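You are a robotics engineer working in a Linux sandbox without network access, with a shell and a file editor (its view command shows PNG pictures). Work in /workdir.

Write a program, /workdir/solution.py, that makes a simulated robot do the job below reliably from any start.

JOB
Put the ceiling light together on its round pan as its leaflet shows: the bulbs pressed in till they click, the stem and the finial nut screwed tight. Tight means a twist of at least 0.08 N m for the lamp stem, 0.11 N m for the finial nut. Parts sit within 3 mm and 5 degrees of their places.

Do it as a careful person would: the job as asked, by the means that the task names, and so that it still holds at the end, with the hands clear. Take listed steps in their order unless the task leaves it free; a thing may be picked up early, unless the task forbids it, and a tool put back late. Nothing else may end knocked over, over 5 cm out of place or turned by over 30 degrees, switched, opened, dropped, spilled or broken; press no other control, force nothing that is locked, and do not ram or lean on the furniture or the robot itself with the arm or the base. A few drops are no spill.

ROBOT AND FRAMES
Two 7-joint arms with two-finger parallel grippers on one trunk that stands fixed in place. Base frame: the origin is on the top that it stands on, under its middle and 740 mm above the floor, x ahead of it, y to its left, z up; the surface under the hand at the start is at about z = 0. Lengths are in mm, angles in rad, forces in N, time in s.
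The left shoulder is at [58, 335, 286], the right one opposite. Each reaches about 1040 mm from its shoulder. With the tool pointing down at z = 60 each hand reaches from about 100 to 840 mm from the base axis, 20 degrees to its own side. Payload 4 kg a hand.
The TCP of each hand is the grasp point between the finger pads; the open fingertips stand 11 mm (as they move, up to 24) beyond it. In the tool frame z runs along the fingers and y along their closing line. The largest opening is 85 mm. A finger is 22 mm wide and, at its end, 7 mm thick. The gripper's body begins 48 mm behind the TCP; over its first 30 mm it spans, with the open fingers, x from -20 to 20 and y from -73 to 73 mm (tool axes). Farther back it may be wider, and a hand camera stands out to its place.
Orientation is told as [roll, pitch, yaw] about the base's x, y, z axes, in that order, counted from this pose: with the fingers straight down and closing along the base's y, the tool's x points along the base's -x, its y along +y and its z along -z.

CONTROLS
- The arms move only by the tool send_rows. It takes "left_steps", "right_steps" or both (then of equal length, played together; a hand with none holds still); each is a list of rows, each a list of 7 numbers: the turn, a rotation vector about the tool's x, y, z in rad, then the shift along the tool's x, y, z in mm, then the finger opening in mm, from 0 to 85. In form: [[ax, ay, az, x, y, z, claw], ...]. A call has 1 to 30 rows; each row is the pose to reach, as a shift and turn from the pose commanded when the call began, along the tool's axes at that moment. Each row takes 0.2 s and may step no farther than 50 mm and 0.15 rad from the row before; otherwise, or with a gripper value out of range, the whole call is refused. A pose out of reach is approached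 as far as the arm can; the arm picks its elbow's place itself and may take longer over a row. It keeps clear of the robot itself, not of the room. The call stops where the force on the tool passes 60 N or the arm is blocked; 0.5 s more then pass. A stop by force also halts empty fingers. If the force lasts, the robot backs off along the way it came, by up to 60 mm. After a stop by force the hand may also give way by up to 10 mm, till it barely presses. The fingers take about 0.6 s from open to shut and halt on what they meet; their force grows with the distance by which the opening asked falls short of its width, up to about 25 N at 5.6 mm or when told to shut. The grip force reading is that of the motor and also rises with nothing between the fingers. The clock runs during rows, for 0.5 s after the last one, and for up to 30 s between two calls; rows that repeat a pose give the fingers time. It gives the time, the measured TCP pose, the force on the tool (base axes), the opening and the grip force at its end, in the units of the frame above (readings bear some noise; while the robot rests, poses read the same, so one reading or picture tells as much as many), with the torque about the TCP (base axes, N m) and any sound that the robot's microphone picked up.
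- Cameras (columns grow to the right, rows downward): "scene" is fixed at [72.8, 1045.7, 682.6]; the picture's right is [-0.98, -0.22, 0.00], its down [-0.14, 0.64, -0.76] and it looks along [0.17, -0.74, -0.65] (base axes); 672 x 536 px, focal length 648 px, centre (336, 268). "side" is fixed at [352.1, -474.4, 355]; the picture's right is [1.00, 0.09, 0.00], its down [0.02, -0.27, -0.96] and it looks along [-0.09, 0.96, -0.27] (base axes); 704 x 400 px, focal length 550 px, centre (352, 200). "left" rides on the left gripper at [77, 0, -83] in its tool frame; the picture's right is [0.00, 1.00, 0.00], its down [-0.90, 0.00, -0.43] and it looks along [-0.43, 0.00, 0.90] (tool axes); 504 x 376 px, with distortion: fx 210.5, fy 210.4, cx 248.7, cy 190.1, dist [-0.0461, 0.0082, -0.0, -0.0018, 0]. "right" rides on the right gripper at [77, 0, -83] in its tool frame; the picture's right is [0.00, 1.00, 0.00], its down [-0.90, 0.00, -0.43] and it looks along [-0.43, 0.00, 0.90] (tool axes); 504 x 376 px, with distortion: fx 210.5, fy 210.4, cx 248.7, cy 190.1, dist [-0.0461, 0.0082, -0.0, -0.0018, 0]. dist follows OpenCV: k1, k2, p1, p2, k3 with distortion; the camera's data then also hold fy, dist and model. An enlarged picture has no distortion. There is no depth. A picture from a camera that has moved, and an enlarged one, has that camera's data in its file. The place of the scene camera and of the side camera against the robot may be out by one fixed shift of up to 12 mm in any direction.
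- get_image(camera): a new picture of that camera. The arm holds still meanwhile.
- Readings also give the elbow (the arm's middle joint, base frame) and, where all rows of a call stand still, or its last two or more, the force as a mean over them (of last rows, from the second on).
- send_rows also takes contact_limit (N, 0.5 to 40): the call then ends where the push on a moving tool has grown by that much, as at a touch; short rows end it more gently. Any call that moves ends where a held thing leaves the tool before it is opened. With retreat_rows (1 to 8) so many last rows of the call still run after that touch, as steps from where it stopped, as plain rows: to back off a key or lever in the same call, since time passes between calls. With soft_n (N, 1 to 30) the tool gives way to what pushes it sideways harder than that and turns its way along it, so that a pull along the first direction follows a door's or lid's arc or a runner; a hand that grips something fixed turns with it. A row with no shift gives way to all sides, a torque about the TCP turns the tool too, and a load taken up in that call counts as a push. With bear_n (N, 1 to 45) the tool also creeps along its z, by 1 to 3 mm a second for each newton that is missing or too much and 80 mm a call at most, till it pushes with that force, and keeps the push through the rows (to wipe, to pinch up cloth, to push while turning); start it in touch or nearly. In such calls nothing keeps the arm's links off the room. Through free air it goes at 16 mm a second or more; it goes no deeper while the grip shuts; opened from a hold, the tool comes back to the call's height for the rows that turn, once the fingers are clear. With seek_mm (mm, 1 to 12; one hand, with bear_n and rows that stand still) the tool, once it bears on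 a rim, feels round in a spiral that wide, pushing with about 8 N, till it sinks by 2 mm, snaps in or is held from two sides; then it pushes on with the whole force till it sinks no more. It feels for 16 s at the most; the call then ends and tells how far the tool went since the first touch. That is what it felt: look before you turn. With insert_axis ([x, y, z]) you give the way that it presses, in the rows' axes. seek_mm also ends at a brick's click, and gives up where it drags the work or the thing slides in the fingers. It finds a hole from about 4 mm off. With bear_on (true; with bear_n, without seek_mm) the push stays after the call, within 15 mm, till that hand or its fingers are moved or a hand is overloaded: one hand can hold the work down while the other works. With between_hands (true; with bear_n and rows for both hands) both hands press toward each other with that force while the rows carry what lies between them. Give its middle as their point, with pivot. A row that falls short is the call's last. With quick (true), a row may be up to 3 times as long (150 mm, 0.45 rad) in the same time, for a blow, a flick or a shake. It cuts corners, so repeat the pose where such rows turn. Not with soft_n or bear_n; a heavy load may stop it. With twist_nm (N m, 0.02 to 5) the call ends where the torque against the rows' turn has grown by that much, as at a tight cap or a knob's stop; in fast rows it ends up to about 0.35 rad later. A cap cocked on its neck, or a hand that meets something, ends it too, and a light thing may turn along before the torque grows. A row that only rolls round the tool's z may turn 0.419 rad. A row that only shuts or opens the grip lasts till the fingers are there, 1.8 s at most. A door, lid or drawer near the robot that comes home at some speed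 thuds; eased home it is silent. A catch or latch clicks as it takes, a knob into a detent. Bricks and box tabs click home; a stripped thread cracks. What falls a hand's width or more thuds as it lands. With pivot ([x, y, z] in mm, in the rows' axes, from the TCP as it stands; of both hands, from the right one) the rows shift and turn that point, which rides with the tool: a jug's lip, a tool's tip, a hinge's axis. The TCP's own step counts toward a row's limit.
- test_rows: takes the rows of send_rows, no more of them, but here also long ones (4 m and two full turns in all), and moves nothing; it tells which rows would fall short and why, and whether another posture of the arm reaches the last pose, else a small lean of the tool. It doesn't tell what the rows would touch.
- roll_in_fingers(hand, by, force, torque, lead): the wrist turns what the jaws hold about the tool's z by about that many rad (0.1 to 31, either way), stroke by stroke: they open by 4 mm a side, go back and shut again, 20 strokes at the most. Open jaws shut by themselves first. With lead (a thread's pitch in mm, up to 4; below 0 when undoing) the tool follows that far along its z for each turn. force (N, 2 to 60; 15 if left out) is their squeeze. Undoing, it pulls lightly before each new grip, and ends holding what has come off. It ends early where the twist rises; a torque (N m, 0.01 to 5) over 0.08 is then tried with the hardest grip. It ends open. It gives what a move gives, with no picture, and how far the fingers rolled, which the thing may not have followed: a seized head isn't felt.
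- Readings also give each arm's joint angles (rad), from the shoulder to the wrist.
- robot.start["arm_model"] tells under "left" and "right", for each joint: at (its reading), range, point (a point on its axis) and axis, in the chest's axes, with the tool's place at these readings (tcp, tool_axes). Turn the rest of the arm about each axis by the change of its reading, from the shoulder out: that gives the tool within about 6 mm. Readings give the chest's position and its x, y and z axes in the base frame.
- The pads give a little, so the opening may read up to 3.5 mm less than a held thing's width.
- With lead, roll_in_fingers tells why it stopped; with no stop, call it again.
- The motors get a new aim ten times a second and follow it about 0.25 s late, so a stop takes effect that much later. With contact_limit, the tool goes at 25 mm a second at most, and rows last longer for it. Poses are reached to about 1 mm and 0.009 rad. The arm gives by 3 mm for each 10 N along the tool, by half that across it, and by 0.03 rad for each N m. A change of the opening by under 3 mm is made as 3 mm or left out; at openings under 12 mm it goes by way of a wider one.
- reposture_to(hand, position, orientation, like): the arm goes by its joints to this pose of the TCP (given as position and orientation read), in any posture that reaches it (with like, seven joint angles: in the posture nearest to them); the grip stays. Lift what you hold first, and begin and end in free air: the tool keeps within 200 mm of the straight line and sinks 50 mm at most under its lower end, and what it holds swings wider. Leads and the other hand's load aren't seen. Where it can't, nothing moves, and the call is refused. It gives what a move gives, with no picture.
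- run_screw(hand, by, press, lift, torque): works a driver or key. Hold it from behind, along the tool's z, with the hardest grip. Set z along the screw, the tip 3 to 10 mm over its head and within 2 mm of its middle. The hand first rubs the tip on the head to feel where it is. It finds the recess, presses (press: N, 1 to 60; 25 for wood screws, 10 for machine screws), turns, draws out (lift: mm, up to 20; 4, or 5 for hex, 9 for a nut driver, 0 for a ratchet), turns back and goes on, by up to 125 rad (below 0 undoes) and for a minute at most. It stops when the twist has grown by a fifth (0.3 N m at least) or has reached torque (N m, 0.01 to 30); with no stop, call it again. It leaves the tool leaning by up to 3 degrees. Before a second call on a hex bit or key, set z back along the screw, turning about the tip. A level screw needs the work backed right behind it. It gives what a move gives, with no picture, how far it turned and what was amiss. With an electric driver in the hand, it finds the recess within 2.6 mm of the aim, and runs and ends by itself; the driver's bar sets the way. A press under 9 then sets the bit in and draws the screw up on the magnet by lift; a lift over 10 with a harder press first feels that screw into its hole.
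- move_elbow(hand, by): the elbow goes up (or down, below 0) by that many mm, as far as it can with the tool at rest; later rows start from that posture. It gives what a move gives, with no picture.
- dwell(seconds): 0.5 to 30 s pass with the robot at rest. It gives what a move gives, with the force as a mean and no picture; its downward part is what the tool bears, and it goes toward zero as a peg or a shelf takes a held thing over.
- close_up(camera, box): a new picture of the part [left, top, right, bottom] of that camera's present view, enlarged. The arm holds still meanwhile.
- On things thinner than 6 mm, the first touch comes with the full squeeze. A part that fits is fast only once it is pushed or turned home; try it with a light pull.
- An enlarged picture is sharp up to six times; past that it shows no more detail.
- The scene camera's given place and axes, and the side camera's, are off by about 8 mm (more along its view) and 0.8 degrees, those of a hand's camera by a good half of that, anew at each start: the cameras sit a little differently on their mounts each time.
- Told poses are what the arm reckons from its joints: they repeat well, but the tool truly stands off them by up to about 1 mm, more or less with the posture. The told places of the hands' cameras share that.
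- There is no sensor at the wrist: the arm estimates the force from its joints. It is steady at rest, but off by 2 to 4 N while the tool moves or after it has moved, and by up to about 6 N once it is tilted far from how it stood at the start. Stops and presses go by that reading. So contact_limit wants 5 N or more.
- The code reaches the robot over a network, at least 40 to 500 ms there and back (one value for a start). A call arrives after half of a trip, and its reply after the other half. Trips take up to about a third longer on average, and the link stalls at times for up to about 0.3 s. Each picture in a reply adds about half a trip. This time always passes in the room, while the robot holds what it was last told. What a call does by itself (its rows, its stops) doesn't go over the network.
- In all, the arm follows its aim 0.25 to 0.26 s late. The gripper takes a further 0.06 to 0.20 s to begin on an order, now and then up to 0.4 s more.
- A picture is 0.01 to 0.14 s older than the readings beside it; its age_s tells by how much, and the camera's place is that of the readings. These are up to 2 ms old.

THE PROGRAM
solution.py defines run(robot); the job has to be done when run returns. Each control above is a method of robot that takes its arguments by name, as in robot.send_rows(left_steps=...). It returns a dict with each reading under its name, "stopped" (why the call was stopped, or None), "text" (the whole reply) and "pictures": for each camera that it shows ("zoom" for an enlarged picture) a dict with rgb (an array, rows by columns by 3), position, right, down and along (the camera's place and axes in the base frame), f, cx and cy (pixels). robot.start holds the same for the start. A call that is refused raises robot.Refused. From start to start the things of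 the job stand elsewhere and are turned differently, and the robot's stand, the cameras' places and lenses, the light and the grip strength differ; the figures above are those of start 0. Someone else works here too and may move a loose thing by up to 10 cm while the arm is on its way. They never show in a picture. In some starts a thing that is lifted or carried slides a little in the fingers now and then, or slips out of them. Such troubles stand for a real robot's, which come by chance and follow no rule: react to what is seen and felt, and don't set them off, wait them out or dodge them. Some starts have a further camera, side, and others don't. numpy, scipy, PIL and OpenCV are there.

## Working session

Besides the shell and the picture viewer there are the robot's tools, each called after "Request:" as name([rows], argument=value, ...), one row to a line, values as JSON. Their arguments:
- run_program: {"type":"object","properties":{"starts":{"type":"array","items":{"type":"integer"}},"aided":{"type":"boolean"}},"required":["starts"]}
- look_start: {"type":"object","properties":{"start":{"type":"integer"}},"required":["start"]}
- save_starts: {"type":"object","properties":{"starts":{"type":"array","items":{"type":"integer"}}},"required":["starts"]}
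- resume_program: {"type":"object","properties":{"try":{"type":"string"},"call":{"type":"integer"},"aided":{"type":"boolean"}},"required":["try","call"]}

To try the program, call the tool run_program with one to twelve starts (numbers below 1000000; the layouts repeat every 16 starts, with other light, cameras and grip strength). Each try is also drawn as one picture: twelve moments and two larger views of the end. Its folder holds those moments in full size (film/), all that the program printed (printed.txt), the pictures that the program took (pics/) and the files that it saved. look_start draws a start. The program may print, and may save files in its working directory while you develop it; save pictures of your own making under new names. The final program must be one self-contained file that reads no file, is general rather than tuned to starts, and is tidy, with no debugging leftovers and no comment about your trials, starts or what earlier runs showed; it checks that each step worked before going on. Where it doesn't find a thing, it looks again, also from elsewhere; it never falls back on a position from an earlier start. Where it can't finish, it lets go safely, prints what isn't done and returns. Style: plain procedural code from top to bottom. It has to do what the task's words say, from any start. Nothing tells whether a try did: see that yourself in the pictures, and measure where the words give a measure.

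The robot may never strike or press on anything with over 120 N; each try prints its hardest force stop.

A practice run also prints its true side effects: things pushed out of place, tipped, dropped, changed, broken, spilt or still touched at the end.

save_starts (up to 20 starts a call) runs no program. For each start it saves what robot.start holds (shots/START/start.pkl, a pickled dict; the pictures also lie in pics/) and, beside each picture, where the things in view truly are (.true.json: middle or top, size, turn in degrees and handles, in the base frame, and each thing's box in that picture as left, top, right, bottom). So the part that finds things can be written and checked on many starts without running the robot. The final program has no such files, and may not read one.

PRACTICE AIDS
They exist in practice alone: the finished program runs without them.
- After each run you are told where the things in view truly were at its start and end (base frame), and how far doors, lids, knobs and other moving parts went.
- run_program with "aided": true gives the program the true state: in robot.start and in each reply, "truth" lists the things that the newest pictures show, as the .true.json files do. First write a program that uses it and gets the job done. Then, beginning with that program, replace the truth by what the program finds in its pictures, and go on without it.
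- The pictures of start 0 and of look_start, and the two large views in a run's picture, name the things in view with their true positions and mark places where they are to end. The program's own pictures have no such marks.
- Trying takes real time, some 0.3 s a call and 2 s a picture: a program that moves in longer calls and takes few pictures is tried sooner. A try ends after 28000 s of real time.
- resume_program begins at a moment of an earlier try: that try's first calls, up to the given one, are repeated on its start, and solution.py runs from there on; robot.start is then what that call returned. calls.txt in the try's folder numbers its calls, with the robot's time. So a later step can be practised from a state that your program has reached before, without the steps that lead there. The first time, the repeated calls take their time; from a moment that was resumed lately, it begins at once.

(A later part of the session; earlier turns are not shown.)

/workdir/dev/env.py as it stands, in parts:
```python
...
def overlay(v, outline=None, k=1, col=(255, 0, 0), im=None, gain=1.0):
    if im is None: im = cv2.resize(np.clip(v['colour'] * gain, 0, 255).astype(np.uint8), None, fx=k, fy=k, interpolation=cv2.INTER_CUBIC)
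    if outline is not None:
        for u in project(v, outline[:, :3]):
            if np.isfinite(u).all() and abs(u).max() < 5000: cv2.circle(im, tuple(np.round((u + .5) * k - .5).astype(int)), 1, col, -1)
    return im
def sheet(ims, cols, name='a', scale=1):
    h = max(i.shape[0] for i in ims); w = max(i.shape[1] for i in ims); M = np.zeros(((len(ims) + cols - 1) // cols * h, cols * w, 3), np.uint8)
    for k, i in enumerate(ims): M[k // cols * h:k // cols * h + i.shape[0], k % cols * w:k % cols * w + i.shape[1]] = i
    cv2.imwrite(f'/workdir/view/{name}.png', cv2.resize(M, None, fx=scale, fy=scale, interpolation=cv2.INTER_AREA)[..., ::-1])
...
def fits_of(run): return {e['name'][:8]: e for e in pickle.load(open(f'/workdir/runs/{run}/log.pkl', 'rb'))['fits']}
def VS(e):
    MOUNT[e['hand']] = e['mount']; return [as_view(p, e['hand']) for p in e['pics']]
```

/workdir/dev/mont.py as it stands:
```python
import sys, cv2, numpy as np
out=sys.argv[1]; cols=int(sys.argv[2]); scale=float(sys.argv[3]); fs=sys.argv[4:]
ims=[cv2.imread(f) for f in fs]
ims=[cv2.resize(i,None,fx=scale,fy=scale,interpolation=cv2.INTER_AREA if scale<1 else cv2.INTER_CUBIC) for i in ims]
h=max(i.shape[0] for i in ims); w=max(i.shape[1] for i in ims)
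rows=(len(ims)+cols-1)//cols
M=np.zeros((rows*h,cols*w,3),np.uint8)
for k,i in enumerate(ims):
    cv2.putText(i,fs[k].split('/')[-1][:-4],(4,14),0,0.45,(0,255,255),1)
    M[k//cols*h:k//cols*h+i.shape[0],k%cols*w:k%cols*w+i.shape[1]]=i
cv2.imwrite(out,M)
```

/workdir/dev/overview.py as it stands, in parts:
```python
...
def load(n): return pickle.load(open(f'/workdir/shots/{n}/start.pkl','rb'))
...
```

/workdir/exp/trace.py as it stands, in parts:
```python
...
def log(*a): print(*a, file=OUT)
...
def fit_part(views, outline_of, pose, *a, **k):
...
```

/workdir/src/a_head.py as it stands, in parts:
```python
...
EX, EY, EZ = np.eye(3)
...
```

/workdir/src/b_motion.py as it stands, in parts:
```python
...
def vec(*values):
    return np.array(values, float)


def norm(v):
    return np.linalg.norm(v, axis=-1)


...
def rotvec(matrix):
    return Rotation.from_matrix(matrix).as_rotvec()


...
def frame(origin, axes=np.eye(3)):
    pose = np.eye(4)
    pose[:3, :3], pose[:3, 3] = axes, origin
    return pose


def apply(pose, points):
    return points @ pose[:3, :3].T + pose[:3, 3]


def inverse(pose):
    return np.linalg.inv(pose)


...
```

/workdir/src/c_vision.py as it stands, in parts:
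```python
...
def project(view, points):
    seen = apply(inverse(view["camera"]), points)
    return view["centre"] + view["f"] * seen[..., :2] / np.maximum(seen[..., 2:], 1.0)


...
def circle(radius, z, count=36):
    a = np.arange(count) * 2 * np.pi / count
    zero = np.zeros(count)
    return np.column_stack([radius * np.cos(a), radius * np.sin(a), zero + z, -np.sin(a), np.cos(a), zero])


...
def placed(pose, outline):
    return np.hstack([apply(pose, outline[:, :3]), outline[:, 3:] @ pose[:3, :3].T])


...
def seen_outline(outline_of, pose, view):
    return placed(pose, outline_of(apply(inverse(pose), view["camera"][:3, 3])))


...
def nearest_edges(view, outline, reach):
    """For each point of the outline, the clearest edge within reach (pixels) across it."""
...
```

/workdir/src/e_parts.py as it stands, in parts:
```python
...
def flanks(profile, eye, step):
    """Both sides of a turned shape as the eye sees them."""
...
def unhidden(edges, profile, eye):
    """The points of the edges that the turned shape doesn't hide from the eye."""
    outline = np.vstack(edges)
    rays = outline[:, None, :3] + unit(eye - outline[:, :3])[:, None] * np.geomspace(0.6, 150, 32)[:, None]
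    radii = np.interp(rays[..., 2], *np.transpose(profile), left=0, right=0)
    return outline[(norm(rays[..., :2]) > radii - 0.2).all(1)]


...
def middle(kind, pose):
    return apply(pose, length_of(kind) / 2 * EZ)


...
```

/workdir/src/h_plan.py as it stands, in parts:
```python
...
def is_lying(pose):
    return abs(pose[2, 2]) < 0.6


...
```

```bash
cd /workdir && grep -v "^   #" runs/023_start35/log.txt | cut -c1-170 | sed -n 22,62p
```

```text
      fit f099_006_sight_load share 0.76 [305.8, 9.7, 32.7] [0.0, -0.0, -90.4] moved [0.0, -0.1, 0.1]
      fit f099_007_sight_load share 0.76 [305.8, 9.7, 32.7] [0.0, -0.0, -90.4] moved [0.0, -0.1, 0.1]
      fit f099_008_sight_load share 0.76 [305.8, 9.7, 32.8] [0.0, -0.0, -90.4] moved [0.0, -0.1, 0.1]
      rel [0.2, -0.2, 46.2] [-178.2, -23.6, -0.6] 
      fit f099_009_hover share 0.69 [305.8, 9.9, -0.1] [0.0, -0.1, -90.0] moved [-0.5, 0.0, 0.7]
   high 0.1
      fit f104_010_sight_lamp share 0.86 [306.1, 10.1, -0.3] [0.1, -0.1, -90.1] moved [0.2, 0.2, -0.2]
      fit f105_011_sight_lamp share 0.69 [305.8, 10.2, -0.4] [0.1, -0.1, -90.1] moved [-0.2, 0.1, -0.1]
      fit f106_012_sight_part share 0.84 [306.4, 10.0, 7.9] [0.2, 0.2, -89.9] moved [-0.2, -0.2, 0.3]
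== pick ['bulb'] after call 106
   plan bulb [412.0, -367.0, 10.2] [58.9, -81.4, -83.1]: cost 3.20 left width 21.0 spot [ 325. -266.]
   plan bulb [443.3, -84.8, 10.5] [83.7, 37.8, 38.0]: cost 3.60 right width 60.8 spot [154. 155.]
   plan bulb [367.0, -181.0, 10.1] [4.3, 124.1, 126.5]: cost 1.23 left width 21.0 spot None
      fit f110_013_sight_part share 0.91 [366.0, -182.2, 10.7] [-71.3, -69.0, -74.0] moved [-0.2, -0.3, 0.6]
== hand_over ['left'] after call 114
      fit f118_014_sight_load share 0.68 [380.8, 3.5, 215.3] [35.0, -35.1, 84.3] moved [0.1, -0.6, -0.2]
      fit f118_015_sight_load share 0.57 [380.8, 3.3, 215.2] [44.8, -0.3, -0.3] moved [0.2, -0.2, 0.3]
      fit f118_016_sight_load share 0.74 [380.8, 3.1, 215.2] [34.7, -35.0, 84.5] moved [0.1, 2.3, 0.7]
      rel [20.7, 0.1, 15.0] [-127.1, -0.6, 127.2] 
      fit f122_017_hand_over share 0.86 [379.6, 2.9, 216.8] [36.6, -33.6, 85.1] moved [-0.7, -0.8, 1.1]
      fit f128_018_sight_load share 0.89 [380.6, 3.3, 214.5] [35.3, -35.0, 83.6] moved [0.5, 0.5, 0.0]
      fit f128_019_sight_load share 0.50 [380.4, 3.4, 214.6] [37.6, -32.7, 85.2] moved [-1.2, 1.6, -0.9]
      fit f128_020_sight_load share 0.89 [380.6, 3.3, 214.5] [35.3, -35.1, 83.6] moved [0.2, 2.6, 1.1]
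      rel [-1.0, -0.4, 59.7] [127.2, -125.6, -2.5] TILTED
== fit_load ['right'] after call 130
      fit f133_021_sight_lamp share 0.79 [305.4, 10.9, 0.0] [0.1, -0.0, -90.0] moved [-0.5, -0.3, 0.4]
      fit f134_022_sight_lamp share 0.55 [305.0, 11.0, -0.2] [0.1, -0.0, -90.1] moved [-0.3, 0.1, -0.3]
      fit f135_023_sight_load share 0.84 [328.0, -27.8, 60.3] [-2.2, -2.4, 89.6] moved [0.1, -0.2, -1.8]
      fit f135_024_sight_load share 0.84 [328.0, -27.8, 60.4] [-2.2, -2.4, 89.6] moved [0.1, -0.2, -1.0]
      fit f135_025_sight_load share 0.84 [328.0, -27.8, 60.4] [-2.1, -2.3, 89.6] moved [-0.3, -0.2, -0.2]
      rel [-0.9, -0.2, 60.7] [125.9, -124.4, -5.7] TILTED
!! TROUBLE in hover: the bulb has moved in the fingers
== recover [] after call 135
== fit_load ['right'] after call 141
      fit f146_026_sight_load share 0.83 [380.6, 5.1, 216.4] [23.1, -48.5, 126.1] moved [-0.4, -0.2, -0.3]
      fit f146_027_sight_load share 0.83 [380.6, 5.2, 216.4] [23.2, -48.5, 126.1] moved [0.1, -0.3, 0.6]
      fit f146_028_sight_load share 0.84 [380.6, 5.2, 216.4] [23.1, -48.5, 126.1] moved [-0.0, -3.1, -1.4]
      rel [-0.7, -0.2, 60.0] [129.4, -123.5, -2.4] TILTED
      fit f151_029_sight_lamp share 0.80 [305.2, 11.1, 0.3] [0.1, -0.0, -90.0] moved [0.1, 0.1, 0.5]
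      fit f152_030_sight_lamp share 0.58 [304.9, 11.2, -0.0] [0.1, -0.0, -90.0] moved [-0.3, 0.1, -0.3]
      fit f153_031_sight_load share 0.88 [325.5, -25.4, 61.3] [-1.6, -2.4, 90.2] moved [-0.4, -0.1, -2.1]
```

```bash
cd /workdir && python3 - <<'E'
exec(open('dev/env.py').read())
F = fits_of('023_start35'); ims=[]
for n,ref in (('f135_024',None),('f153_031',None),('f122_017',None),('f128_018',None)):
    e=F[n]; v=VS(e)[0]
    o=seen_outline(bulb_outline,e['pose'],v)
    im=overlay(v,o,k=2,gain=1.5)
    if n[:4] in('f135','f153'):
        p=v['tool']@e['load'][e['hand']]['pose']
        im=overlay(v,seen_outline(bulb_outline,p,v),k=2,col=(0,255,0),im=im)
    c=(project(v,middle('bulb',e['pose']))*2).astype(int)
    ims.append(im[max(0,c[1]-300):c[1]+300, max(0,c[0]-250):c[0]+250])
sheet(ims,2)
E
```

```text
(no output)
```

View /workdir/view/a.png

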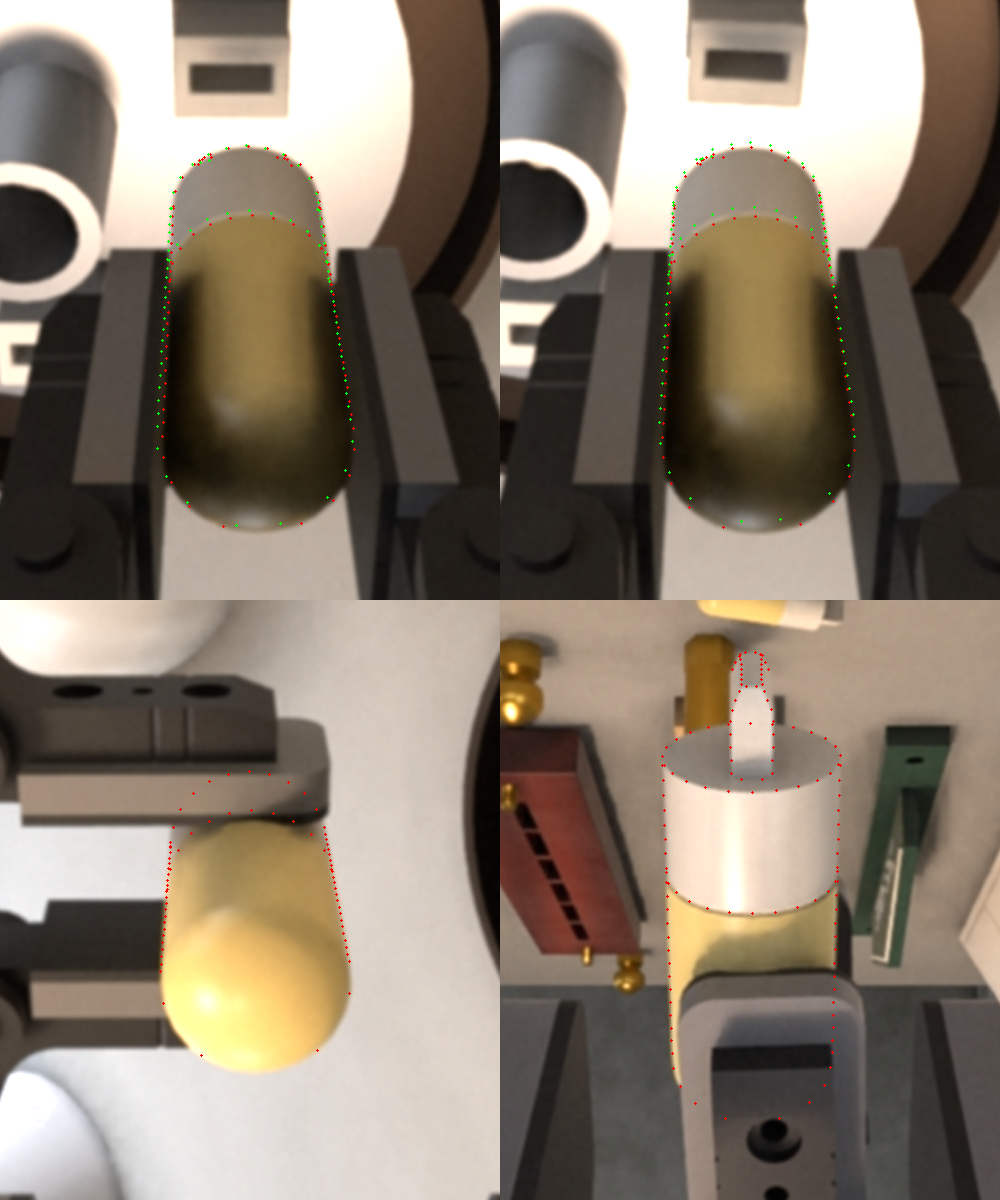

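```bash
cd /workdir && cat > /tmp/t.py <<'E'
exec(open('dev/env.py').read())
cases=[]
for r in (33,34,35,36,39,40):
    L=pickle.load(open(f'runs/023_start{r}/log.pkl','rb'))['fits']; seen=set(); n=0
    for i,e in enumerate(L):
        if 'sight_load' in e['name'] and e['hand'] in e['load'] and e['load'][e['hand']]['kind']=='bulb' and abs(e['load'][e['hand']]['pose'][2,2])>.6 and e['name'][:4] not in seen:
            seen.add(e['name'][:4]); n+=1
            if n<=3: v=VS(e)[0]; cases.append((r,v,v['tool']@e['load'][e['hand']]['pose']))
print(len(cases))
def model(rg,hs,he,h1=26.3):
    prof=[(10.8,10.5),(h1,10.5),(h1,rg),*((hs+he*np.sin(a),rg*np.cos(a)) for a in np.linspace(0,np.pi/2,25))]
    return lambda eye: unhidden([flanks(prof[:4],eye,2),flanks(prof[3:],eye,1),circle(10.5,10.8,24),circle(10.5,h1,24)],prof,eye)
for par in [(10.5,53.5,7.3),(10.3,53.5,7.3),(10.3,52.5,8.3),(10.3,50.7,10.3),(10.5,50.5,10.5),(10.3,54.5,7.3),(10.1,53.5,7.3),(10.3,54.5,6.3)]:
    out=[]
    for r,v,p in cases:
        pads=frame(apply(p,48*EZ), v['tool'][:3,:3])
        a,sa=fit_part([v],model(*par),p,pads,(1.5,.5,1.5),(0,0,0))
        b,sb=fit_part([v],model(*par),a,pads,(1.5,.5,1.5),(0.004,0.02,0))
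        d=inverse(v['tool'])
        out.append([sa,sb,np.degrees(rotvec((d@b)[:3,:3]@(d@a)[:3,:3].T))[1],*(d@a-d@p)[:3,3]])
    out=np.array(out); print(par,out.mean(0),out.std(0))
E
python3 /tmp/t.py
```

```text
16
(10.5, 53.5, 7.3) [ 0.66  0.87  2.34 -0.17 -0.1  -0.74] [0.08 0.05 0.66 0.81 0.38 0.37]
(10.3, 53.5, 7.3) [ 0.81  0.9   1.56  0.13 -0.12 -1.25] [0.05 0.06 0.42 0.85 0.37 0.34]
(10.3, 52.5, 8.3) [ 0.77  0.89  1.76  0.54 -0.13 -2.03] [0.06 0.03 0.58 0.89 0.36 0.33]
(10.3, 50.7, 10.3) [ 0.67  0.8   2.19  0.91 -0.12 -2.76] [0.04 0.03 0.68 0.9  0.35 0.74]
(10.5, 50.5, 10.5) [ 0.62  0.76  3.31  0.63 -0.15 -2.13] [0.1  0.04 1.09 1.19 0.34 1.11]
(10.3, 54.5, 7.3) [ 0.82  0.85  0.88 -0.4  -0.1   0.19] [0.06 0.03 0.8  0.76 0.38 0.42]
(10.1, 53.5, 7.3) [ 0.86  0.89  0.57  0.6  -0.13 -1.92] [0.07 0.05 0.27 0.88 0.38 0.32]
(10.3, 54.5, 6.3) [ 0.8   0.88  1.32 -0.21 -0.12 -0.44] [0.06 0.05 0.51 0.79 0.38 0.39]
```

```bash
cd /workdir && cat > /tmp/t2.py <<'E'
exec(open('/tmp/t.py').read().split('for par in')[0])
side=[]
for r in (33,34,35,36,39,40):
    L=pickle.load(open(f'runs/023_start{r}/log.pkl','rb'))['fits']
    for e in L:
        if 'sight_part' in e['name'] and is_lying(e['pose']) and e['pose'][2,3]<12 and e['share']>.8: side.append((VS(e)[0],e['pose']))
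print(len(side))
# radial residuals along the flank, in mm
for data,name in ((side,'lying'),):
  res={}
  for v,p in data:
    eye=apply(inverse(p),v['camera'][:3,3]); prof=[(10.8,10.5),*((53.5+7.3*np.sin(a),10.5*np.cos(a)) for a in np.linspace(0,np.pi/2,25))]
    o=flanks(prof,eye,2); pl=placed(p,o); px,n,w=nearest_edges(v,pl,5); p0=project(v,pl[:,:3])
    out=np.sign(((project(v,apply(p,o[:,:3]*vec(1.05,1.05,1)))-p0)*n).sum(1))
    d=((px-p0)*n).sum(1)*out*norm(eye-o[:,:3])/v['f']
    for h,x,ww in zip(o[:,2],d,w):
        if ww>.5: res.setdefault(int(h//3*3) if h<54 else int(h),[]).append(x)
  for h in sorted(res): print(h,len(res[h]),np.round(np.median(res[h]),2), end=' | ')
E
python3 /tmp/t2.py
```

```text
16
14
9 28 0.03 | 12 28 -0.0 | 15 56 -0.0 | 18 28 -0.01 | 21 56 -0.01 | 24 28 -0.01 | 27 56 0.01 | 30 28 0.02 | 33 56 0.02 | 36 56 0.02 | 39 28 0.02 | 42 56 0.02 | 45 28 0.02 | 48 56 0.02 | 51 56 -0.03 | 54 56 -0.08 | 55 56 -0.05 | 56 84 -0.02 | 57 56 -0.02 | 58 52 -0.06 | 59 6 0.02 | 
```

```bash
cd /workdir && cat > /tmp/t3.py <<'E'
exec(open('/tmp/t.py').read().split('for par in')[0])
for par,cut,hh in [((10.5,53.5,7.3),9.5,30),((10.5,53.5,7.3),8.5,30),((10.5,53.5,7.3),9.5,22),((10.5,53.5,7.3),10,34),((10.5,53.3,7.3),9.5,30),((10.5,53.8,7.3),9.5,30)]:
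    out=[]
    for r,v,p in cases:
        rel=inverse(v['tool'])@p
        def ol(eye):
            o=model(*par)(eye); q=apply(rel,o[:,:3]); return o[~((abs(q[:,1]-rel[1,3])>cut)&(o[:,2]>hh))]
        pads=frame(apply(p,48*EZ), v['tool'][:3,:3])
        a,sa=fit_part([v],ol,p,pads,(1.5,.5,1.5),(0,0,0))
        b,sb=fit_part([v],ol,a,pads,(1.5,.5,1.5),(0.004,0.02,0))
        d=inverse(v['tool'])
        out.append([sa,sb,np.degrees(rotvec((d@b)[:3,:3]@(d@a)[:3,:3].T))[1],*(d@a-d@p)[:3,3], *(d@b-d@p)[:3,3]])
    out=np.array(out); print(par,cut,hh,out.mean(0),out.std(0))
print(out)
E
python3 /tmp/t3.py
```

```text
16
(10.5, 53.5, 7.3) 9.5 30 [ 0.86  0.91  0.92  0.35 -0.14 -1.3   0.36 -0.13 -0.63] [0.05 0.05 0.4  0.84 0.38 0.36 0.85 0.39 0.45]
(10.5, 53.5, 7.3) 8.5 30 [ 0.85  0.9   0.83  0.38 -0.14 -1.35  0.38 -0.14 -0.73] [0.05 0.05 0.43 0.85 0.37 0.36 0.86 0.4  0.51]
(10.5, 53.5, 7.3) 9.5 22 [ 0.89  0.95  1.19  0.35 -0.14 -1.29  0.36 -0.13 -0.45] [0.07 0.04 0.37 0.78 0.38 0.35 0.86 0.39 0.55]
(10.5, 53.5, 7.3) 10 34 [ 0.84  0.89  1.12  0.28 -0.13 -1.2   0.32 -0.13 -0.43] [0.05 0.05 0.43 0.82 0.37 0.37 0.83 0.39 0.43]
(10.5, 53.3, 7.3) 9.5 30 [ 0.88  0.91  1.03  0.45 -0.15 -1.57  0.51 -0.14 -0.87] [0.06 0.06 0.44 0.83 0.38 0.38 0.85 0.39 0.46]
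(10.5, 53.8, 7.3) 9.5 30 [ 0.84  0.85  0.52  0.19 -0.14 -0.86  0.2  -0.14 -0.52] [0.05 0.06 0.4  0.83 0.38 0.33 0.85 0.39 0.47]
[[ 0.88  0.88  0.51 -0.94  0.07 -1.11 -0.98  0.04 -0.68]
 [ 0.75  0.7   0.19  0.12 -0.19 -1.64 -0.   -0.27 -1.25]
 [ 0.9   0.91  0.22  1.13  0.63 -0.67  1.14  0.64 -0.52]
 [ 0.79  0.83  0.27  1.58 -0.21 -1.    1.6  -0.22 -0.83]
 [ 0.79  0.83  0.4   1.49 -0.34 -1.21  1.47 -0.34 -0.9 ]
 [ 0.83  0.83  0.33 -0.    0.23 -0.33 -0.01  0.22 -0.12]
 [ 0.82  0.95  1.31 -0.42  0.07 -0.69 -0.57  0.11  0.3 ]
 [ 0.84  0.84  0.36 -0.19  0.01 -0.7  -0.23  0.07 -0.41]
 [ 0.81  0.81  0.33 -0.49 -0.62 -1.18 -0.55 -0.66 -0.88]
 [ 0.86  0.86  0.36  1.27 -0.31 -0.53  1.14 -0.3  -0.06]
 [ 0.81  0.78  1.14 -0.   -0.4  -0.6   0.52 -0.49 -0.78]
 [ 0.81  0.82  0.37 -0.16 -0.83 -1.04 -0.17 -0.83 -0.76]
 [ 0.91  0.89 -0.22 -0.97 -0.28 -1.08 -0.96 -0.27 -1.27]
 [ 0.84  0.91  0.72 -0.75 -0.34 -0.98 -0.76 -0.28 -0.42]
 [ 0.86  0.9   1.17  0.93 -0.25 -0.51  1.13 -0.21  0.25]
 [ 0.95  0.93  0.83  0.43  0.58 -0.54  0.48  0.6   0.  ]]
```

```bash
cd /workdir && grep -v "fit f" runs/023_start33/log.txt | cut -c1-170 | sed -n '/after call 1[2-9][0-9]/,$p' | grep -v "^  File\|^    [a-z~^]\|^ *[~^]" | head -62
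```

```text
== fit_load ['right'] after call 133
   #134 289.1 send r [310.5, 78.5, 257.7] [-0.0, 0.0, 2.91] w20.8 F[3.3, 1.4, -1.5] q3 -0.1 q7 -1.3  
   #135 290.9 send r [312.6, 77.5, 121.5] [-0.0, 0.0, 2.91] w20.8 F[1.4, -0.3, -1.5] q3 -0.1 q7 -1.3  
      rel [-0.3, 0.0, 59.8] [108.1, -141.0, -2.1] TILTED
!! TROUBLE in hover: the bulb has moved in the fingers
== recover [] after call 138
   #139 294.5 send l [259.5, 700.5, 390.3] [-0.0, -0.0, -2.24] w28.8 F[-1.3, -0.9, -0.6] q3 0.1 q7 0.2  
   #140 296.2 send l [259.3, 700.4, 389.8] [-0.0, -0.0, -2.24] w28.8 F[-1.3, -0.9, -0.3] q3 0.1 q7 0.2  
   #141 297.6 send l [259.8, 699.1, 329.8] [0.0, 0.0, -2.24] w28.5 F[-1.9, -0.8, 0.3] q3 0.1 q7 0.2  
   #142 298.9 send r [312.4, 76.8, 181.3] [-0.01, 0.0, 2.91] w20.8 F[2.6, 0.4, -1.2] q3 -0.1 q7 -1.3  
   #143 305.6 send r [261.7, -700.5, 328.7] [0.0, -0.01, 2.24] w20.8 F[1.6, -0.1, -0.3] q3 0.9 q7 0.5  
   #144 307.4 send r [258.6, -700.2, 328.9] [0.0, 0.0, 2.24] w20.8 F[3.4, -0.9, -1.6] q3 0.9 q7 0.5  
== fit_load ['right'] after call 144
   #145 312.9 send r [379.0, -35.7, 329.4] [-0.6, 0.48, -2.49] w20.8 F[2.0, -2.0, -2.6] q3 0.2 q7 1.0  
   #146 314.1 send r [383.3, -37.1, 258.2] [-0.61, 0.48, -2.49] w20.8 F[3.1, -1.0, 2.2] q3 0.2 q7 1.2  
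   #147 320.8 send l [379.4, 41.8, 329.5] [0.0, -0.78, -1.57] w28.8 F[-0.9, 0.1, 2.3] q3 -0.6 q7 -1.4  
   #148 322.1 send l [379.2, 42.0, 282.4] [-0.0, -0.78, -1.57] w28.8 F[-0.1, 0.3, 1.9] q3 -0.6 q7 -1.3  
      rel [-0.4, 0.2, 59.1] [-113.9, 139.4, -0.6] TILTED
   #150 337.2 send l [259.7, 700.3, 329.7] [0.0, -0.0, -2.24] w28.8 F[0.3, -0.9, 0.1] q3 0.0 q7 0.2  
   #151 338.3 send l [259.9, 699.9, 330.0] [-0.0, 0.0, -2.24] w28.8 F[0.2, -0.9, 0.0] q3 0.0 q7 0.2  
   #152 342.8 send r [313.2, 76.2, 258.0] [-0.0, 0.01, 2.97] w20.8 F[2.5, 0.6, 0.0] q3 0.4 q7 -1.0  
   #153 344.6 send r [313.6, 76.1, 120.2] [-0.0, 0.01, 2.97] w20.8 F[1.9, -1.8, 0.0] q3 0.3 q7 -1.0  
      rel [-0.6, 0.1, 60.0] [112.4, -137.6, -2.1] TILTED
!! TROUBLE in hover: the bulb has moved in the fingers
== recover [] after call 156
   #157 348.2 send l [259.7, 700.2, 389.7] [-0.0, 0.0, -2.24] w28.8 F[-0.6, 0.3, -0.8] q3 0.1 q7 0.2  
   #158 349.9 send l [259.5, 699.9, 389.7] [-0.0, 0.0, -2.24] w28.8 F[-0.7, 0.0, 0.0] q3 0.1 q7 0.2  
   #159 351.2 send l [259.9, 700.3, 329.8] [0.0, -0.0, -2.24] w28.5 F[-0.2, 0.9, 0.7] q3 0.1 q7 0.2  
   #160 352.5 send r [313.1, 76.0, 181.5] [-0.0, 0.01, 2.97] w20.8 F[1.0, 1.3, -1.7] q3 0.4 q7 -1.0  
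   #161 359.2 send r [259.1, -699.9, 329.8] [-0.0, -0.0, 2.24] w20.8 F[1.7, 0.5, -0.8] q3 1.7 q7 -0.3  
   #162 361.0 send r [259.0, -699.9, 329.8] [-0.0, -0.0, 2.24] w20.8 F[1.7, 0.3, -1.0] q3 1.7 q7 -0.3  
== recover [] after call 163
   #164 362.7 send l [260.3, 700.4, 390.0] [-0.0, 0.0, -2.24] w28.8 F[-1.4, 0.4, -1.1] q3 0.1 q7 0.2  
   #165 364.5 send l [260.2, 700.1, 389.8] [-0.0, 0.0, -2.24] w28.8 F[-1.5, 0.7, -0.7] q3 0.1 q7 0.2  
   #166 365.8 send l [260.0, 699.9, 329.8] [0.0, -0.0, -2.24] w28.5 F[-0.8, -0.4, 0.2] q3 0.1 q7 0.2  
   #167 367.1 send r [258.6, -700.0, 389.6] [-0.0, -0.0, 2.24] w20.8 F[2.3, 0.5, -0.3] q3 1.7 q7 -0.3  
   #168 368.8 send r [258.9, -700.0, 389.2] [-0.0, -0.0, 2.24] w20.8 F[2.3, 0.2, 0.1] q3 1.7 q7 -0.3  
   #169 369.9 send r [258.9, -700.0, 389.2] [-0.0, -0.0, 2.24] w20.8 F[2.5, 0.1, 0.1] q3 1.7 q7 -0.3  
== recover [] after call 170
   #171 371.7 send l [259.8, 700.2, 390.0] [-0.0, 0.0, -2.24] w28.8 F[-0.5, 0.5, -1.7] q3 0.1 q7 0.2  
   #172 373.4 send l [259.8, 700.2, 389.6] [-0.0, 0.0, -2.24] w28.8 F[-0.6, 0.4, -1.5] q3 0.1 q7 0.2  
   #173 374.7 send l [260.0, 699.6, 329.8] [0.0, -0.0, -2.24] w28.5 F[-1.1, 0.1, 1.0] q3 0.0 q7 0.2  
   #174 376.0 send r [258.8, -700.1, 449.6] [-0.0, -0.0, 2.24] w20.8 F[1.3, -0.2, -0.1] q3 1.7 q7 -0.2  
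   #175 378.2 send r [258.7, -700.4, 448.7] [-0.0, -0.0, 2.24] w20.8 F[1.8, 0.7, 0.4] q3 1.7 q7 -0.3  
   #176 379.3 send r [260.6, -700.5, 450.8] [0.0, -0.0, 2.24] w20.8 F[2.2, -0.3, -0.9] q3 1.7 q7 -0.3  
== recover [] after call 177
   #178 381.0 send l [260.1, 699.8, 390.1] [-0.0, 0.0, -2.24] w28.8 F[-0.8, -0.2, -0.1] q3 0.0 q7 0.2  
   #179 382.8 send l [260.1, 699.9, 389.8] [-0.0, 0.0, -2.24] w28.8 F[-1.0, -0.5, 0.0] q3 0.0 q7 0.2  
   #180 384.1 send l [260.1, 700.1, 329.9] [0.0, -0.0, -2.24] w28.8 F[-1.1, 0.9, -0.3] q3 0.1 q7 0.2  
   #181 385.9 send r [260.0, -700.2, 510.9] [0.0, 0.0, 2.24] w20.8 F[1.6, -1.3, -1.7] q3 2.2 q7 -0.1  
   #182 388.3 send r [260.1, -700.2, 510.7] [0.0, 0.0, 2.24] w20.8 F[1.5, -1.0, -1.9] q3 2.2 q7 -0.1  
   #183 389.4 send r [260.1, -700.2, 510.7] [0.0, 0.0, 2.24] w20.8 F[1.3, -1.1, -1.7] q3 2.2 q7 -0.1  
   #185 391.1 send l [259.9, 699.7, 390.3] [-0.0, 0.0, -2.24] w28.8 F[0.6, 1.0, -0.5] q3 0.1 q7 0.2  
   #186 392.8 send l [259.7, 699.8, 390.0] [-0.0, 0.0, -2.24] w28.8 F[0.5, 0.9, -0.1] q3 0.1 q7 0.2  
   #187 394.1 send l [260.3, 699.8, 329.5] [0.0, -0.0, -2.24] w28.5 F[-1.2, -0.2, 1.1] q3 0.1 q7 0.2  
   #188 395.7 send r [260.4, -700.1, 515.9] [0.0, 0.0, 2.24] w20.8 F[1.6, 0.5, -0.9] q3 2.4 q7 0.0  {'right hand out of reach, approached as far as the arm can': 'row 1 (
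   #189 398.1 send r [260.5, -700.1, 515.9] [0.0, 0.0, 2.24] w20.8 F[2.2, 0.4, -1.4] q3 2.5 q7 0.0  
   #190 399.2 send r [260.5, -700.2, 515.8] [0.0, 0.0, 2.24] w20.8 F[2.3, 0.6, -1.5] q3 2.5 q7 0.0  
Traceback (most recent call last):
Refused: it found no way there; nothing moved
```

```bash
cd /workdir && grep -v "sight_load share" runs/023_start36/log.txt | cut -c1-200 | sed -n "/== pick \['stem/,\$p" | grep -v "send [lr]" | head -120
```

```text
== pick ['stem'] after call 237
   plan stem [439.3, 479.8, 6.7] [0.0, -0.0, -0.7]: cost 0.01 left width 22.5 spot None
   #241 499.0 repo r [260.0, -699.4, 330.7] [0.0, 0.0, 2.24] w29.1 F[0.1, 0.2, 0.4] q3 0.1 q7 0.2  
      fit f247_061_sight_part share 0.82 [438.8, 479.9, 6.7] [-0.0, 0.0, -0.7] moved [0.3, 0.2, 0.0]
   #249 514.2 send{'contact_limit': 6} l [439.3, 481.1, 91.7] [0.0, -0.0, -2.89] w29.4 F[-0.5, 2.4, 1.6] q3 0.3 q7 0.3  
== fit_load ['left'] after call 251
      fit f254_062_sight_lamp share 0.82 [276.6, 494.8, 0.2] [-0.1, 0.3, -89.1] moved [0.0, 0.3, 0.7]
      fit f255_063_sight_lamp share 0.48 [276.8, 494.6, -0.5] [-0.3, 0.0, -89.3] moved [0.3, -0.2, -0.7]
      rel [-0.1, 0.9, 85.3] [177.7, 23.4, -0.3] 
   #258 526.9 send{'contact_limit': 6} l [277.8, 494.6, 105.8] [-0.01, -0.0, -2.6] w22.3 F[-2.3, 0.9, 1.1] q3 0.4 q7 0.4 stopped in row 13 (left hand): touch 
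   high 1.7
   #259 575.8 roll l [275.6, 495.7, 103.0] [0.02, 0.0, 1.1] w34.1 F[1.1, 1.5, 1.4] q3 -1.0 q7 1.9  {'fingers rolled': 12.008, 'strokes': 5}
   #261 618.0 roll l [276.5, 497.6, 101.9] [0.0, -0.0, 1.51] w33.2 F[-0.2, 2.1, 1.5] q3 -1.2 q7 1.3 the twist at the wrist rose to the torque asked for {'fingers rolled': 6.458, 'strokes': 5}
      fit f263_067_sight_lamp share 0.82 [275.6, 497.0, 0.3] [-0.2, 0.1, -97.3] moved [-0.2, 0.4, 0.8]
      fit f264_068_sight_lamp share 0.56 [275.8, 496.8, -0.2] [-0.4, -0.2, -97.2] moved [0.2, -0.3, -0.5]
      fit f265_069_sight_part share 0.78 [276.0, 497.9, 17.2] [0.5, 0.0, 7.8] moved [0.1, 1.0, 1.4]
== pick ['dome'] after call 265
   plan dome [342.3, 776.1, -0.1] [-0.0, 0.0, -0.0]: cost 0.00 left width 39 spot None
      fit f269_070_sight_part share 0.93 [341.7, 775.9, -0.6] [0.0, -0.0, -0.0] moved [0.2, -0.2, -0.5]
   #271 637.5 send{'contact_limit': 6} l [341.9, 776.2, 121.0] [0.0, 0.0, -2.09] w45.9 F[0.5, 1.3, -0.5] q3 -0.4 q7 -0.3  
== fit_load ['left'] after call 273
      fit f276_071_sight_lamp share 0.69 [275.5, 498.5, -0.2] [0.1, 0.0, -97.3] moved [-0.3, 0.7, 0.1]
      fit f277_072_sight_lamp share 0.51 [276.2, 497.9, 0.2] [0.2, -0.5, -97.6] moved [0.7, -0.6, 0.4]
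      rel [0.2, -0.0, 122.0] [-155.8, -90.0, 0.2] 
   #282 655.4 send{'contact_limit': 6} l [275.5, 499.5, 154.5] [0.01, 0.0, -2.49] w37.5 F[-0.5, 0.7, 1.7] q3 -0.6 q7 -0.1 stopped in row 9 (left hand): touch 
   high 24.3
!! TROUBLE in fit_load: the dome didn't go down into its place
== recover [] after call 282
== fit_load ['left'] after call 288
      fit f291_076_sight_lamp share 0.70 [275.5, 498.3, -0.3] [0.1, -0.2, -97.3] moved [-0.8, 0.3, -0.6]
      fit f292_077_sight_lamp share 0.51 [275.8, 498.1, -0.2] [0.2, -0.4, -98.0] moved [0.3, -0.1, 0.1]
      rel [0.3, -0.1, 122.0] [-155.8, -90.0, 0.2] 
   #297 681.0 send{'contact_limit': 6} l [275.1, 500.7, 164.6] [0.01, 0.0, -2.5] w37.5 F[-0.1, 0.4, 0.7] q3 -0.5 q7 -0.1 stopped in row 5 (left hand): touch 
   high 34.7
!! TROUBLE in fit_load: the dome didn't go down into its place
== recover [] after call 297
== fit_load ['left'] after call 303
      fit f306_081_sight_lamp share 0.69 [275.6, 498.4, -0.2] [0.1, -0.3, -97.3] moved [-0.1, 0.2, -0.0]
      fit f307_082_sight_lamp share 0.51 [275.9, 498.2, -0.0] [0.2, -0.5, -98.0] moved [0.3, -0.2, 0.2]
      rel [0.4, -0.1, 121.9] [-155.8, -89.9, 0.2] 
   #312 703.6 send{'contact_limit': 6} l [275.2, 500.0, 164.4] [0.01, 0.0, -2.49] w37.5 F[-1.2, 0.7, -1.7] q3 -0.4 q7 -0.1 stopped in row 6 (left hand): touch 
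   high 35.8
!! TROUBLE in fit_load: the dome didn't go down into its place
== recover [] after call 312
== fit_load ['left'] after call 318
      fit f321_086_sight_lamp share 0.70 [275.6, 498.2, -0.5] [0.1, -0.3, -97.3] moved [-0.2, 0.0, -0.5]
      fit f322_087_sight_lamp share 0.51 [275.8, 498.1, -0.4] [0.2, -0.4, -98.0] moved [0.2, -0.1, 0.1]
      rel [0.4, -0.1, 121.9] [-155.8, -89.9, 0.2] 
   #327 728.4 send{'contact_limit': 6} l [275.0, 498.3, 130.8] [0.01, 0.01, -2.49] w37.5 F[1.3, 2.7, -1.8] q3 -0.4 q7 -0.1 stopped in row 17 (left hand): touch 
   high 1.5
      fit f330_091_sight_lamp share 0.74 [276.5, 497.3, -0.4] [0.1, -0.4, -89.4] moved [-0.4, 0.2, 0.0]
      fit f331_092_sight_lamp share 0.39 [276.6, 497.2, -0.3] [0.2, -0.3, -89.4] moved [0.2, -0.1, 0.1]
      fit f332_093_sight_part share 0.89 [276.2, 497.7, 7.6] [0.0, -0.3, -14.4] moved [-0.4, -0.3, -0.2]
== pick ['ring'] after call 332
   plan ring [479.3, 581.7, 0.9] [-0.0, -0.0, -0.0]: cost 0.02 left width 42 spot None
      fit f336_094_sight_part share 0.87 [478.8, 581.9, 0.4] [0.0, -0.1, -0.0] moved [-0.5, 0.2, -0.4]
   #338 744.9 send{'contact_limit': 6} l [479.2, 582.4, 22.4] [0.0, 0.0, -2.36] w49.3 F[-0.4, 3.1, 1.6] q3 -0.3 q7 -0.5  
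== fit_load ['left'] after call 340
      fit f343_095_sight_lamp share 0.86 [278.7, 498.9, -0.1] [1.6, -0.6, -93.7] moved [1.1, 0.6, 0.1]
      fit f344_096_sight_lamp share 0.58 [278.8, 498.8, -0.1] [1.6, -0.4, -93.7] moved [0.1, -0.0, 0.0]
      rel [-0.1, -0.0, 22.5] [-166.1, -68.8, -0.1] 
   #347 757.4 send{'contact_limit': 6} l [276.0, 497.4, 149.1] [0.0, 0.02, -2.69] w40.9 F[-1.9, 1.2, 1.0] q3 -0.4 q7 0.1 stopped in row 9 (left hand): touch 
   high 0.8
      fit f350_100_sight_lamp share 0.84 [278.8, 498.8, 0.3] [1.5, -0.4, -95.2] moved [-0.0, -0.0, 0.4]
      fit f351_101_sight_lamp share 0.63 [278.8, 498.8, 0.3] [1.4, -0.5, -95.2] moved [0.0, -0.0, -0.0]
      fit f352_102_sight_part share 0.87 [276.0, 497.5, 126.5] [0.6, -0.6, -20.2] moved [-0.2, -0.2, 0.3]
== pick ['finial'] after call 352
   plan finial [394.4, 634.0, 12.7] [49.6, 94.0, 93.6]: cost 2.60 left width 23.0 spot [410. 160.]
      fit f356_103_sight_part share 0.76 [394.2, 633.9, 12.7] [64.6, 91.4, 102.8] moved [-0.2, -0.0, -0.0]
   #358 774.5 send{'contact_limit': 6} l [399.9, 638.0, 25.5] [0.0, -0.02, -2.54] w29.4 F[-1.4, 0.2, 0.9] q3 -0.2 q7 -0.1  
!! TROUBLE in pick: the left hand didn't get hold of the finial
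== recover [] after call 360
   #381 811.7 repo l [212.6, 24.3, 299.9] [-0.0, 0.0, 3.14] w36.9 F[-1.7, 3.7, -0.2] q3 -0.1 q7 -1.1  
   MAP pan [276.3, 497.4, 1.0] [0.0, -0.0, 0.3] 
      finial [410.6, 645.0, 12.5]
== pick ['finial'] after call 428
   plan finial [394.5, 633.8, 12.4] [49.0, 93.7, 94.2]: cost 3.63 left width 39.1 spot [410. 160.]
      fit f432_104_sight_part share 0.79 [393.3, 634.3, 12.8] [-103.8, -3.9, -87.7] moved [-0.4, 0.5, 0.4]
   #434 913.7 send{'contact_limit': 6} l [410.5, 646.3, 24.1] [-0.0, 0.0, -0.97] w46.8 F[0.3, 2.3, 1.7] q3 0.6 q7 -0.8  
== put_down ['left'] after call 436
   #439 927.2 send{'contact_limit': 6} l [410.3, 139.5, 23.9] [0.0, -0.0, -3.14] w38.4 F[-0.7, 0.6, 2.6] q3 0.1 q7 -0.3 stopped in row 9 (left hand): touch 
== pick ['finial'] after call 441
   plan finial [410.0, 159.6, 12.6] [90.0, -0.0, -0.0]: cost 0.04 right width 23.0 spot None
   #449 956.8 repo r [410.6, 161.6, 329.8] [-0.0, -0.0, -1.57] w30.4 F[0.3, -1.4, -1.0] q3 -0.0 q7 0.6  
      fit f451_105_sight_part share 0.76 [410.4, 158.8, 12.9] [85.1, -35.6, 34.9] moved [0.4, 0.1, 0.3]
   #453 965.8 send{'contact_limit': 6} r [410.2, 161.1, 25.7] [0.0, 0.0, -1.57] w30.4 F[0.5, -2.3, -0.7] q3 -0.0 q7 0.6  
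== hand_over ['right'] after call 455
      rel [-3.6, 0.2, 14.3] [-69.1, -69.1, 69.4] 
      fit f463_109_hand_over share 0.68 [380.2, 11.0, 232.6] [-0.6, -67.9, -166.6] moved [-0.3, -0.2, -1.1]
   #465 990.3 send{'contact_limit': 6} l [382.0, 35.2, 258.5] [0.77, -0.0, 3.14] w40.0 F[-1.3, 0.6, 0.8] q3 0.3 q7 0.5  
      rel [-1.6, 1.7, 36.6] [0.0, 179.3, -0.1] 
== fit_load ['left'] after call 471
      fit f474_113_sight_lamp share 0.77 [276.4, 496.9, 0.0] [-0.0, -0.2, -4.0] moved [0.1, -0.5, -1.0]
      fit f475_114_sight_lamp share 0.56 [276.4, 496.9, 0.1] [-0.1, -0.2, -4.0] moved [0.0, 0.0, 0.0]
      rel [-2.1, 1.7, 36.7] [-0.0, 179.3, 1.6] 
   #478 1012.6 send{'contact_limit': 6} l [277.4, 499.7, 174.9] [0.02, 0.01, -2.42] w25.1 F[-0.4, 0.6, 3.2] q3 0.8 q7 0.2 stopped in row 4 (left hand): touch 
   high -0.6
   #479 1061.4 roll l [275.8, 498.2, 172.3] [-0.02, 0.01, 1.28] w38.1 F[-1.2, 2.4, 0.0] q3 0.2 q7 2.6  {'fingers rolled': 12.008, 'strokes': 5}
   #481 1120.7 roll l [276.2, 497.6, 169.4] [-0.0, -0.01, 1.84] w38.1 F[-0.1, 0.0, 1.4] q3 0.2 q7 2.0  {'fingers rolled': 12.008, 'strokes': 5}
   #483 1162.1 roll l [276.4, 497.9, 167.5] [0.01, 0.01, 2.43] w38.1 F[-0.7, 1.2, -0.1] q3 0.2 q7 1.4 the twist at the wrist rose to the torque asked for {'fingers rolled': 6.318, 'strokes': 4}
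      fit f485_118_sight_lamp share 0.81 [275.5, 496.9, -0.6] [-0.0, 0.1, -5.4] moved [-0.9, -0.0, -0.7]
      fit f486_119_sight_lamp share 0.38 [275.7, 497.0, -0.4] [-0.0, 0.1, -5.4] moved [0.1, 0.1, 0.3]
      fit f487_120_sight_part share 0.77 [275.9, 496.9, 133.8] [-0.2, -0.1, -140.4] moved [0.0, -0.2, 0.2]
```

```bash
cd /workdir && grep -E "^   #(27[4-9]|28[0-2]|29[0-7]|35[3-9]|360|43[2-6]|45[2-5]) |f279|f294" runs/023_start36/log.txt | cut -c1-170; python3 dev/mont.py view/a.png 3 0.8 runs/023_start36/f27[679]_07[123]* runs/023_start36/f34[34]* runs/023_start36/f356*
```

```text
   #274 644.7 send l [406.2, 332.6, 288.0] [0.0, -0.01, -2.48] w37.5 F[0.2, -0.8, 0.1] q3 -0.8 q7 -0.8  
   #275 645.7 send l [406.3, 332.7, 287.1] [0.0, -0.01, -2.48] w37.5 F[-0.6, -0.7, -1.3] q3 -0.8 q7 -0.8  
   #278 649.9 send l [273.8, 498.7, 288.1] [0.0, 0.0, -2.49] w37.5 F[-0.3, 1.9, -1.0] q3 -0.5 q7 0.1  
   #279 650.8 send l [274.9, 498.5, 287.2] [0.0, 0.0, -2.49] w37.5 F[-1.3, 1.7, -1.3] q3 -0.5 q7 0.1  
   #281 652.9 send l [275.7, 499.0, 174.1] [0.01, 0.0, -2.49] w37.5 F[0.0, 1.9, -3.1] q3 -0.6 q7 -0.1  
   #282 655.4 send{'contact_limit': 6} l [275.5, 499.5, 154.5] [0.01, 0.0, -2.49] w37.5 F[-0.5, 0.7, 1.7] q3 -0.6 q7 -0.1 stopped in row 9 (left hand): touch 
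   #290 671.1 send l [401.8, 331.3, 289.4] [0.01, 0.0, -2.49] w37.5 F[0.0, 0.5, -1.0] q3 -0.8 q7 -0.8  
   #293 675.3 send l [273.0, 498.5, 289.1] [0.01, 0.0, -2.49] w37.5 F[1.1, 2.5, -1.5] q3 -0.4 q7 0.1  
   #294 676.3 send l [273.7, 497.8, 286.1] [0.01, 0.0, -2.49] w37.5 F[1.0, 1.5, -0.1] q3 -0.4 q7 0.1  
   #296 679.2 send l [275.0, 500.4, 172.9] [0.01, 0.0, -2.5] w37.5 F[-1.2, 1.7, -1.5] q3 -0.5 q7 -0.1  
   #297 681.0 send{'contact_limit': 6} l [275.1, 500.7, 164.6] [0.01, 0.0, -2.5] w37.5 F[-0.1, 0.4, 0.7] q3 -0.5 q7 -0.1 stopped in row 5 (left hand): touch 
   #353 763.6 send l [275.6, 496.9, 218.8] [0.0, 0.02, -2.69] w29.4 F[-2.3, 1.4, -0.5] q3 -0.4 q7 0.2  
   #354 766.1 send l [399.7, 637.9, 219.5] [-0.0, -0.0, -2.54] w29.4 F[-0.6, 1.9, 1.6] q3 -0.3 q7 -0.0  
   #355 767.6 send l [399.8, 637.5, 95.6] [-0.0, -0.0, -2.54] w29.4 F[-1.0, 0.2, 0.3] q3 -0.3 q7 -0.1  
   #357 769.3 send l [399.7, 637.8, 90.7] [0.0, -0.02, -2.54] w29.4 F[-1.1, 2.8, 0.6] q3 -0.3 q7 -0.1  
   #358 774.5 send{'contact_limit': 6} l [399.9, 638.0, 25.5] [0.0, -0.02, -2.54] w29.4 F[-1.4, 0.2, 0.9] q3 -0.2 q7 -0.1  
   #359 776.0 send l [400.0, 638.0, 25.9] [0.0, -0.02, -2.54] w26.4 F[-1.4, 0.3, 1.1] q3 -0.2 q7 -0.1  
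   #360 777.4 send l [400.0, 638.0, 25.8] [0.0, -0.02, -2.54] w36.9 F[-1.5, 0.3, 0.8] q3 -0.2 q7 -0.1  
   #433 908.5 send l [410.2, 646.2, 89.1] [-0.0, 0.0, -0.97] w46.8 F[-1.6, 1.4, 0.6] q3 0.7 q7 -0.9  
   #434 913.7 send{'contact_limit': 6} l [410.5, 646.3, 24.1] [-0.0, 0.0, -0.97] w46.8 F[0.3, 2.3, 1.7] q3 0.6 q7 -0.8  
   #435 915.8 send l [410.3, 646.0, 24.0] [-0.0, 0.0, -0.97] w38.4 F[0.5, 2.0, 1.0] q3 0.6 q7 -0.8  
   #436 916.8 send l [410.3, 646.1, 69.1] [-0.0, 0.0, -0.97] w38.4 F[0.7, 1.1, -0.9] q3 0.7 q7 -0.9  
   #452 960.6 send r [410.6, 161.0, 91.0] [0.01, 0.0, -1.57] w30.4 F[-0.3, -2.5, -0.1] q3 -0.0 q7 0.6  
   #453 965.8 send{'contact_limit': 6} r [410.2, 161.1, 25.7] [0.0, 0.0, -1.57] w30.4 F[0.5, -2.3, -0.7] q3 -0.0 q7 0.6  
   #454 967.4 send r [410.3, 161.2, 26.0] [0.01, 0.0, -1.57] w22.9 F[0.5, -2.3, -0.6] q3 -0.0 q7 0.6  
   #455 968.5 send r [410.3, 161.2, 71.2] [0.01, 0.0, -1.57] w22.9 F[0.1, -0.8, -2.3] q3 -0.0 q7 0.6  
```

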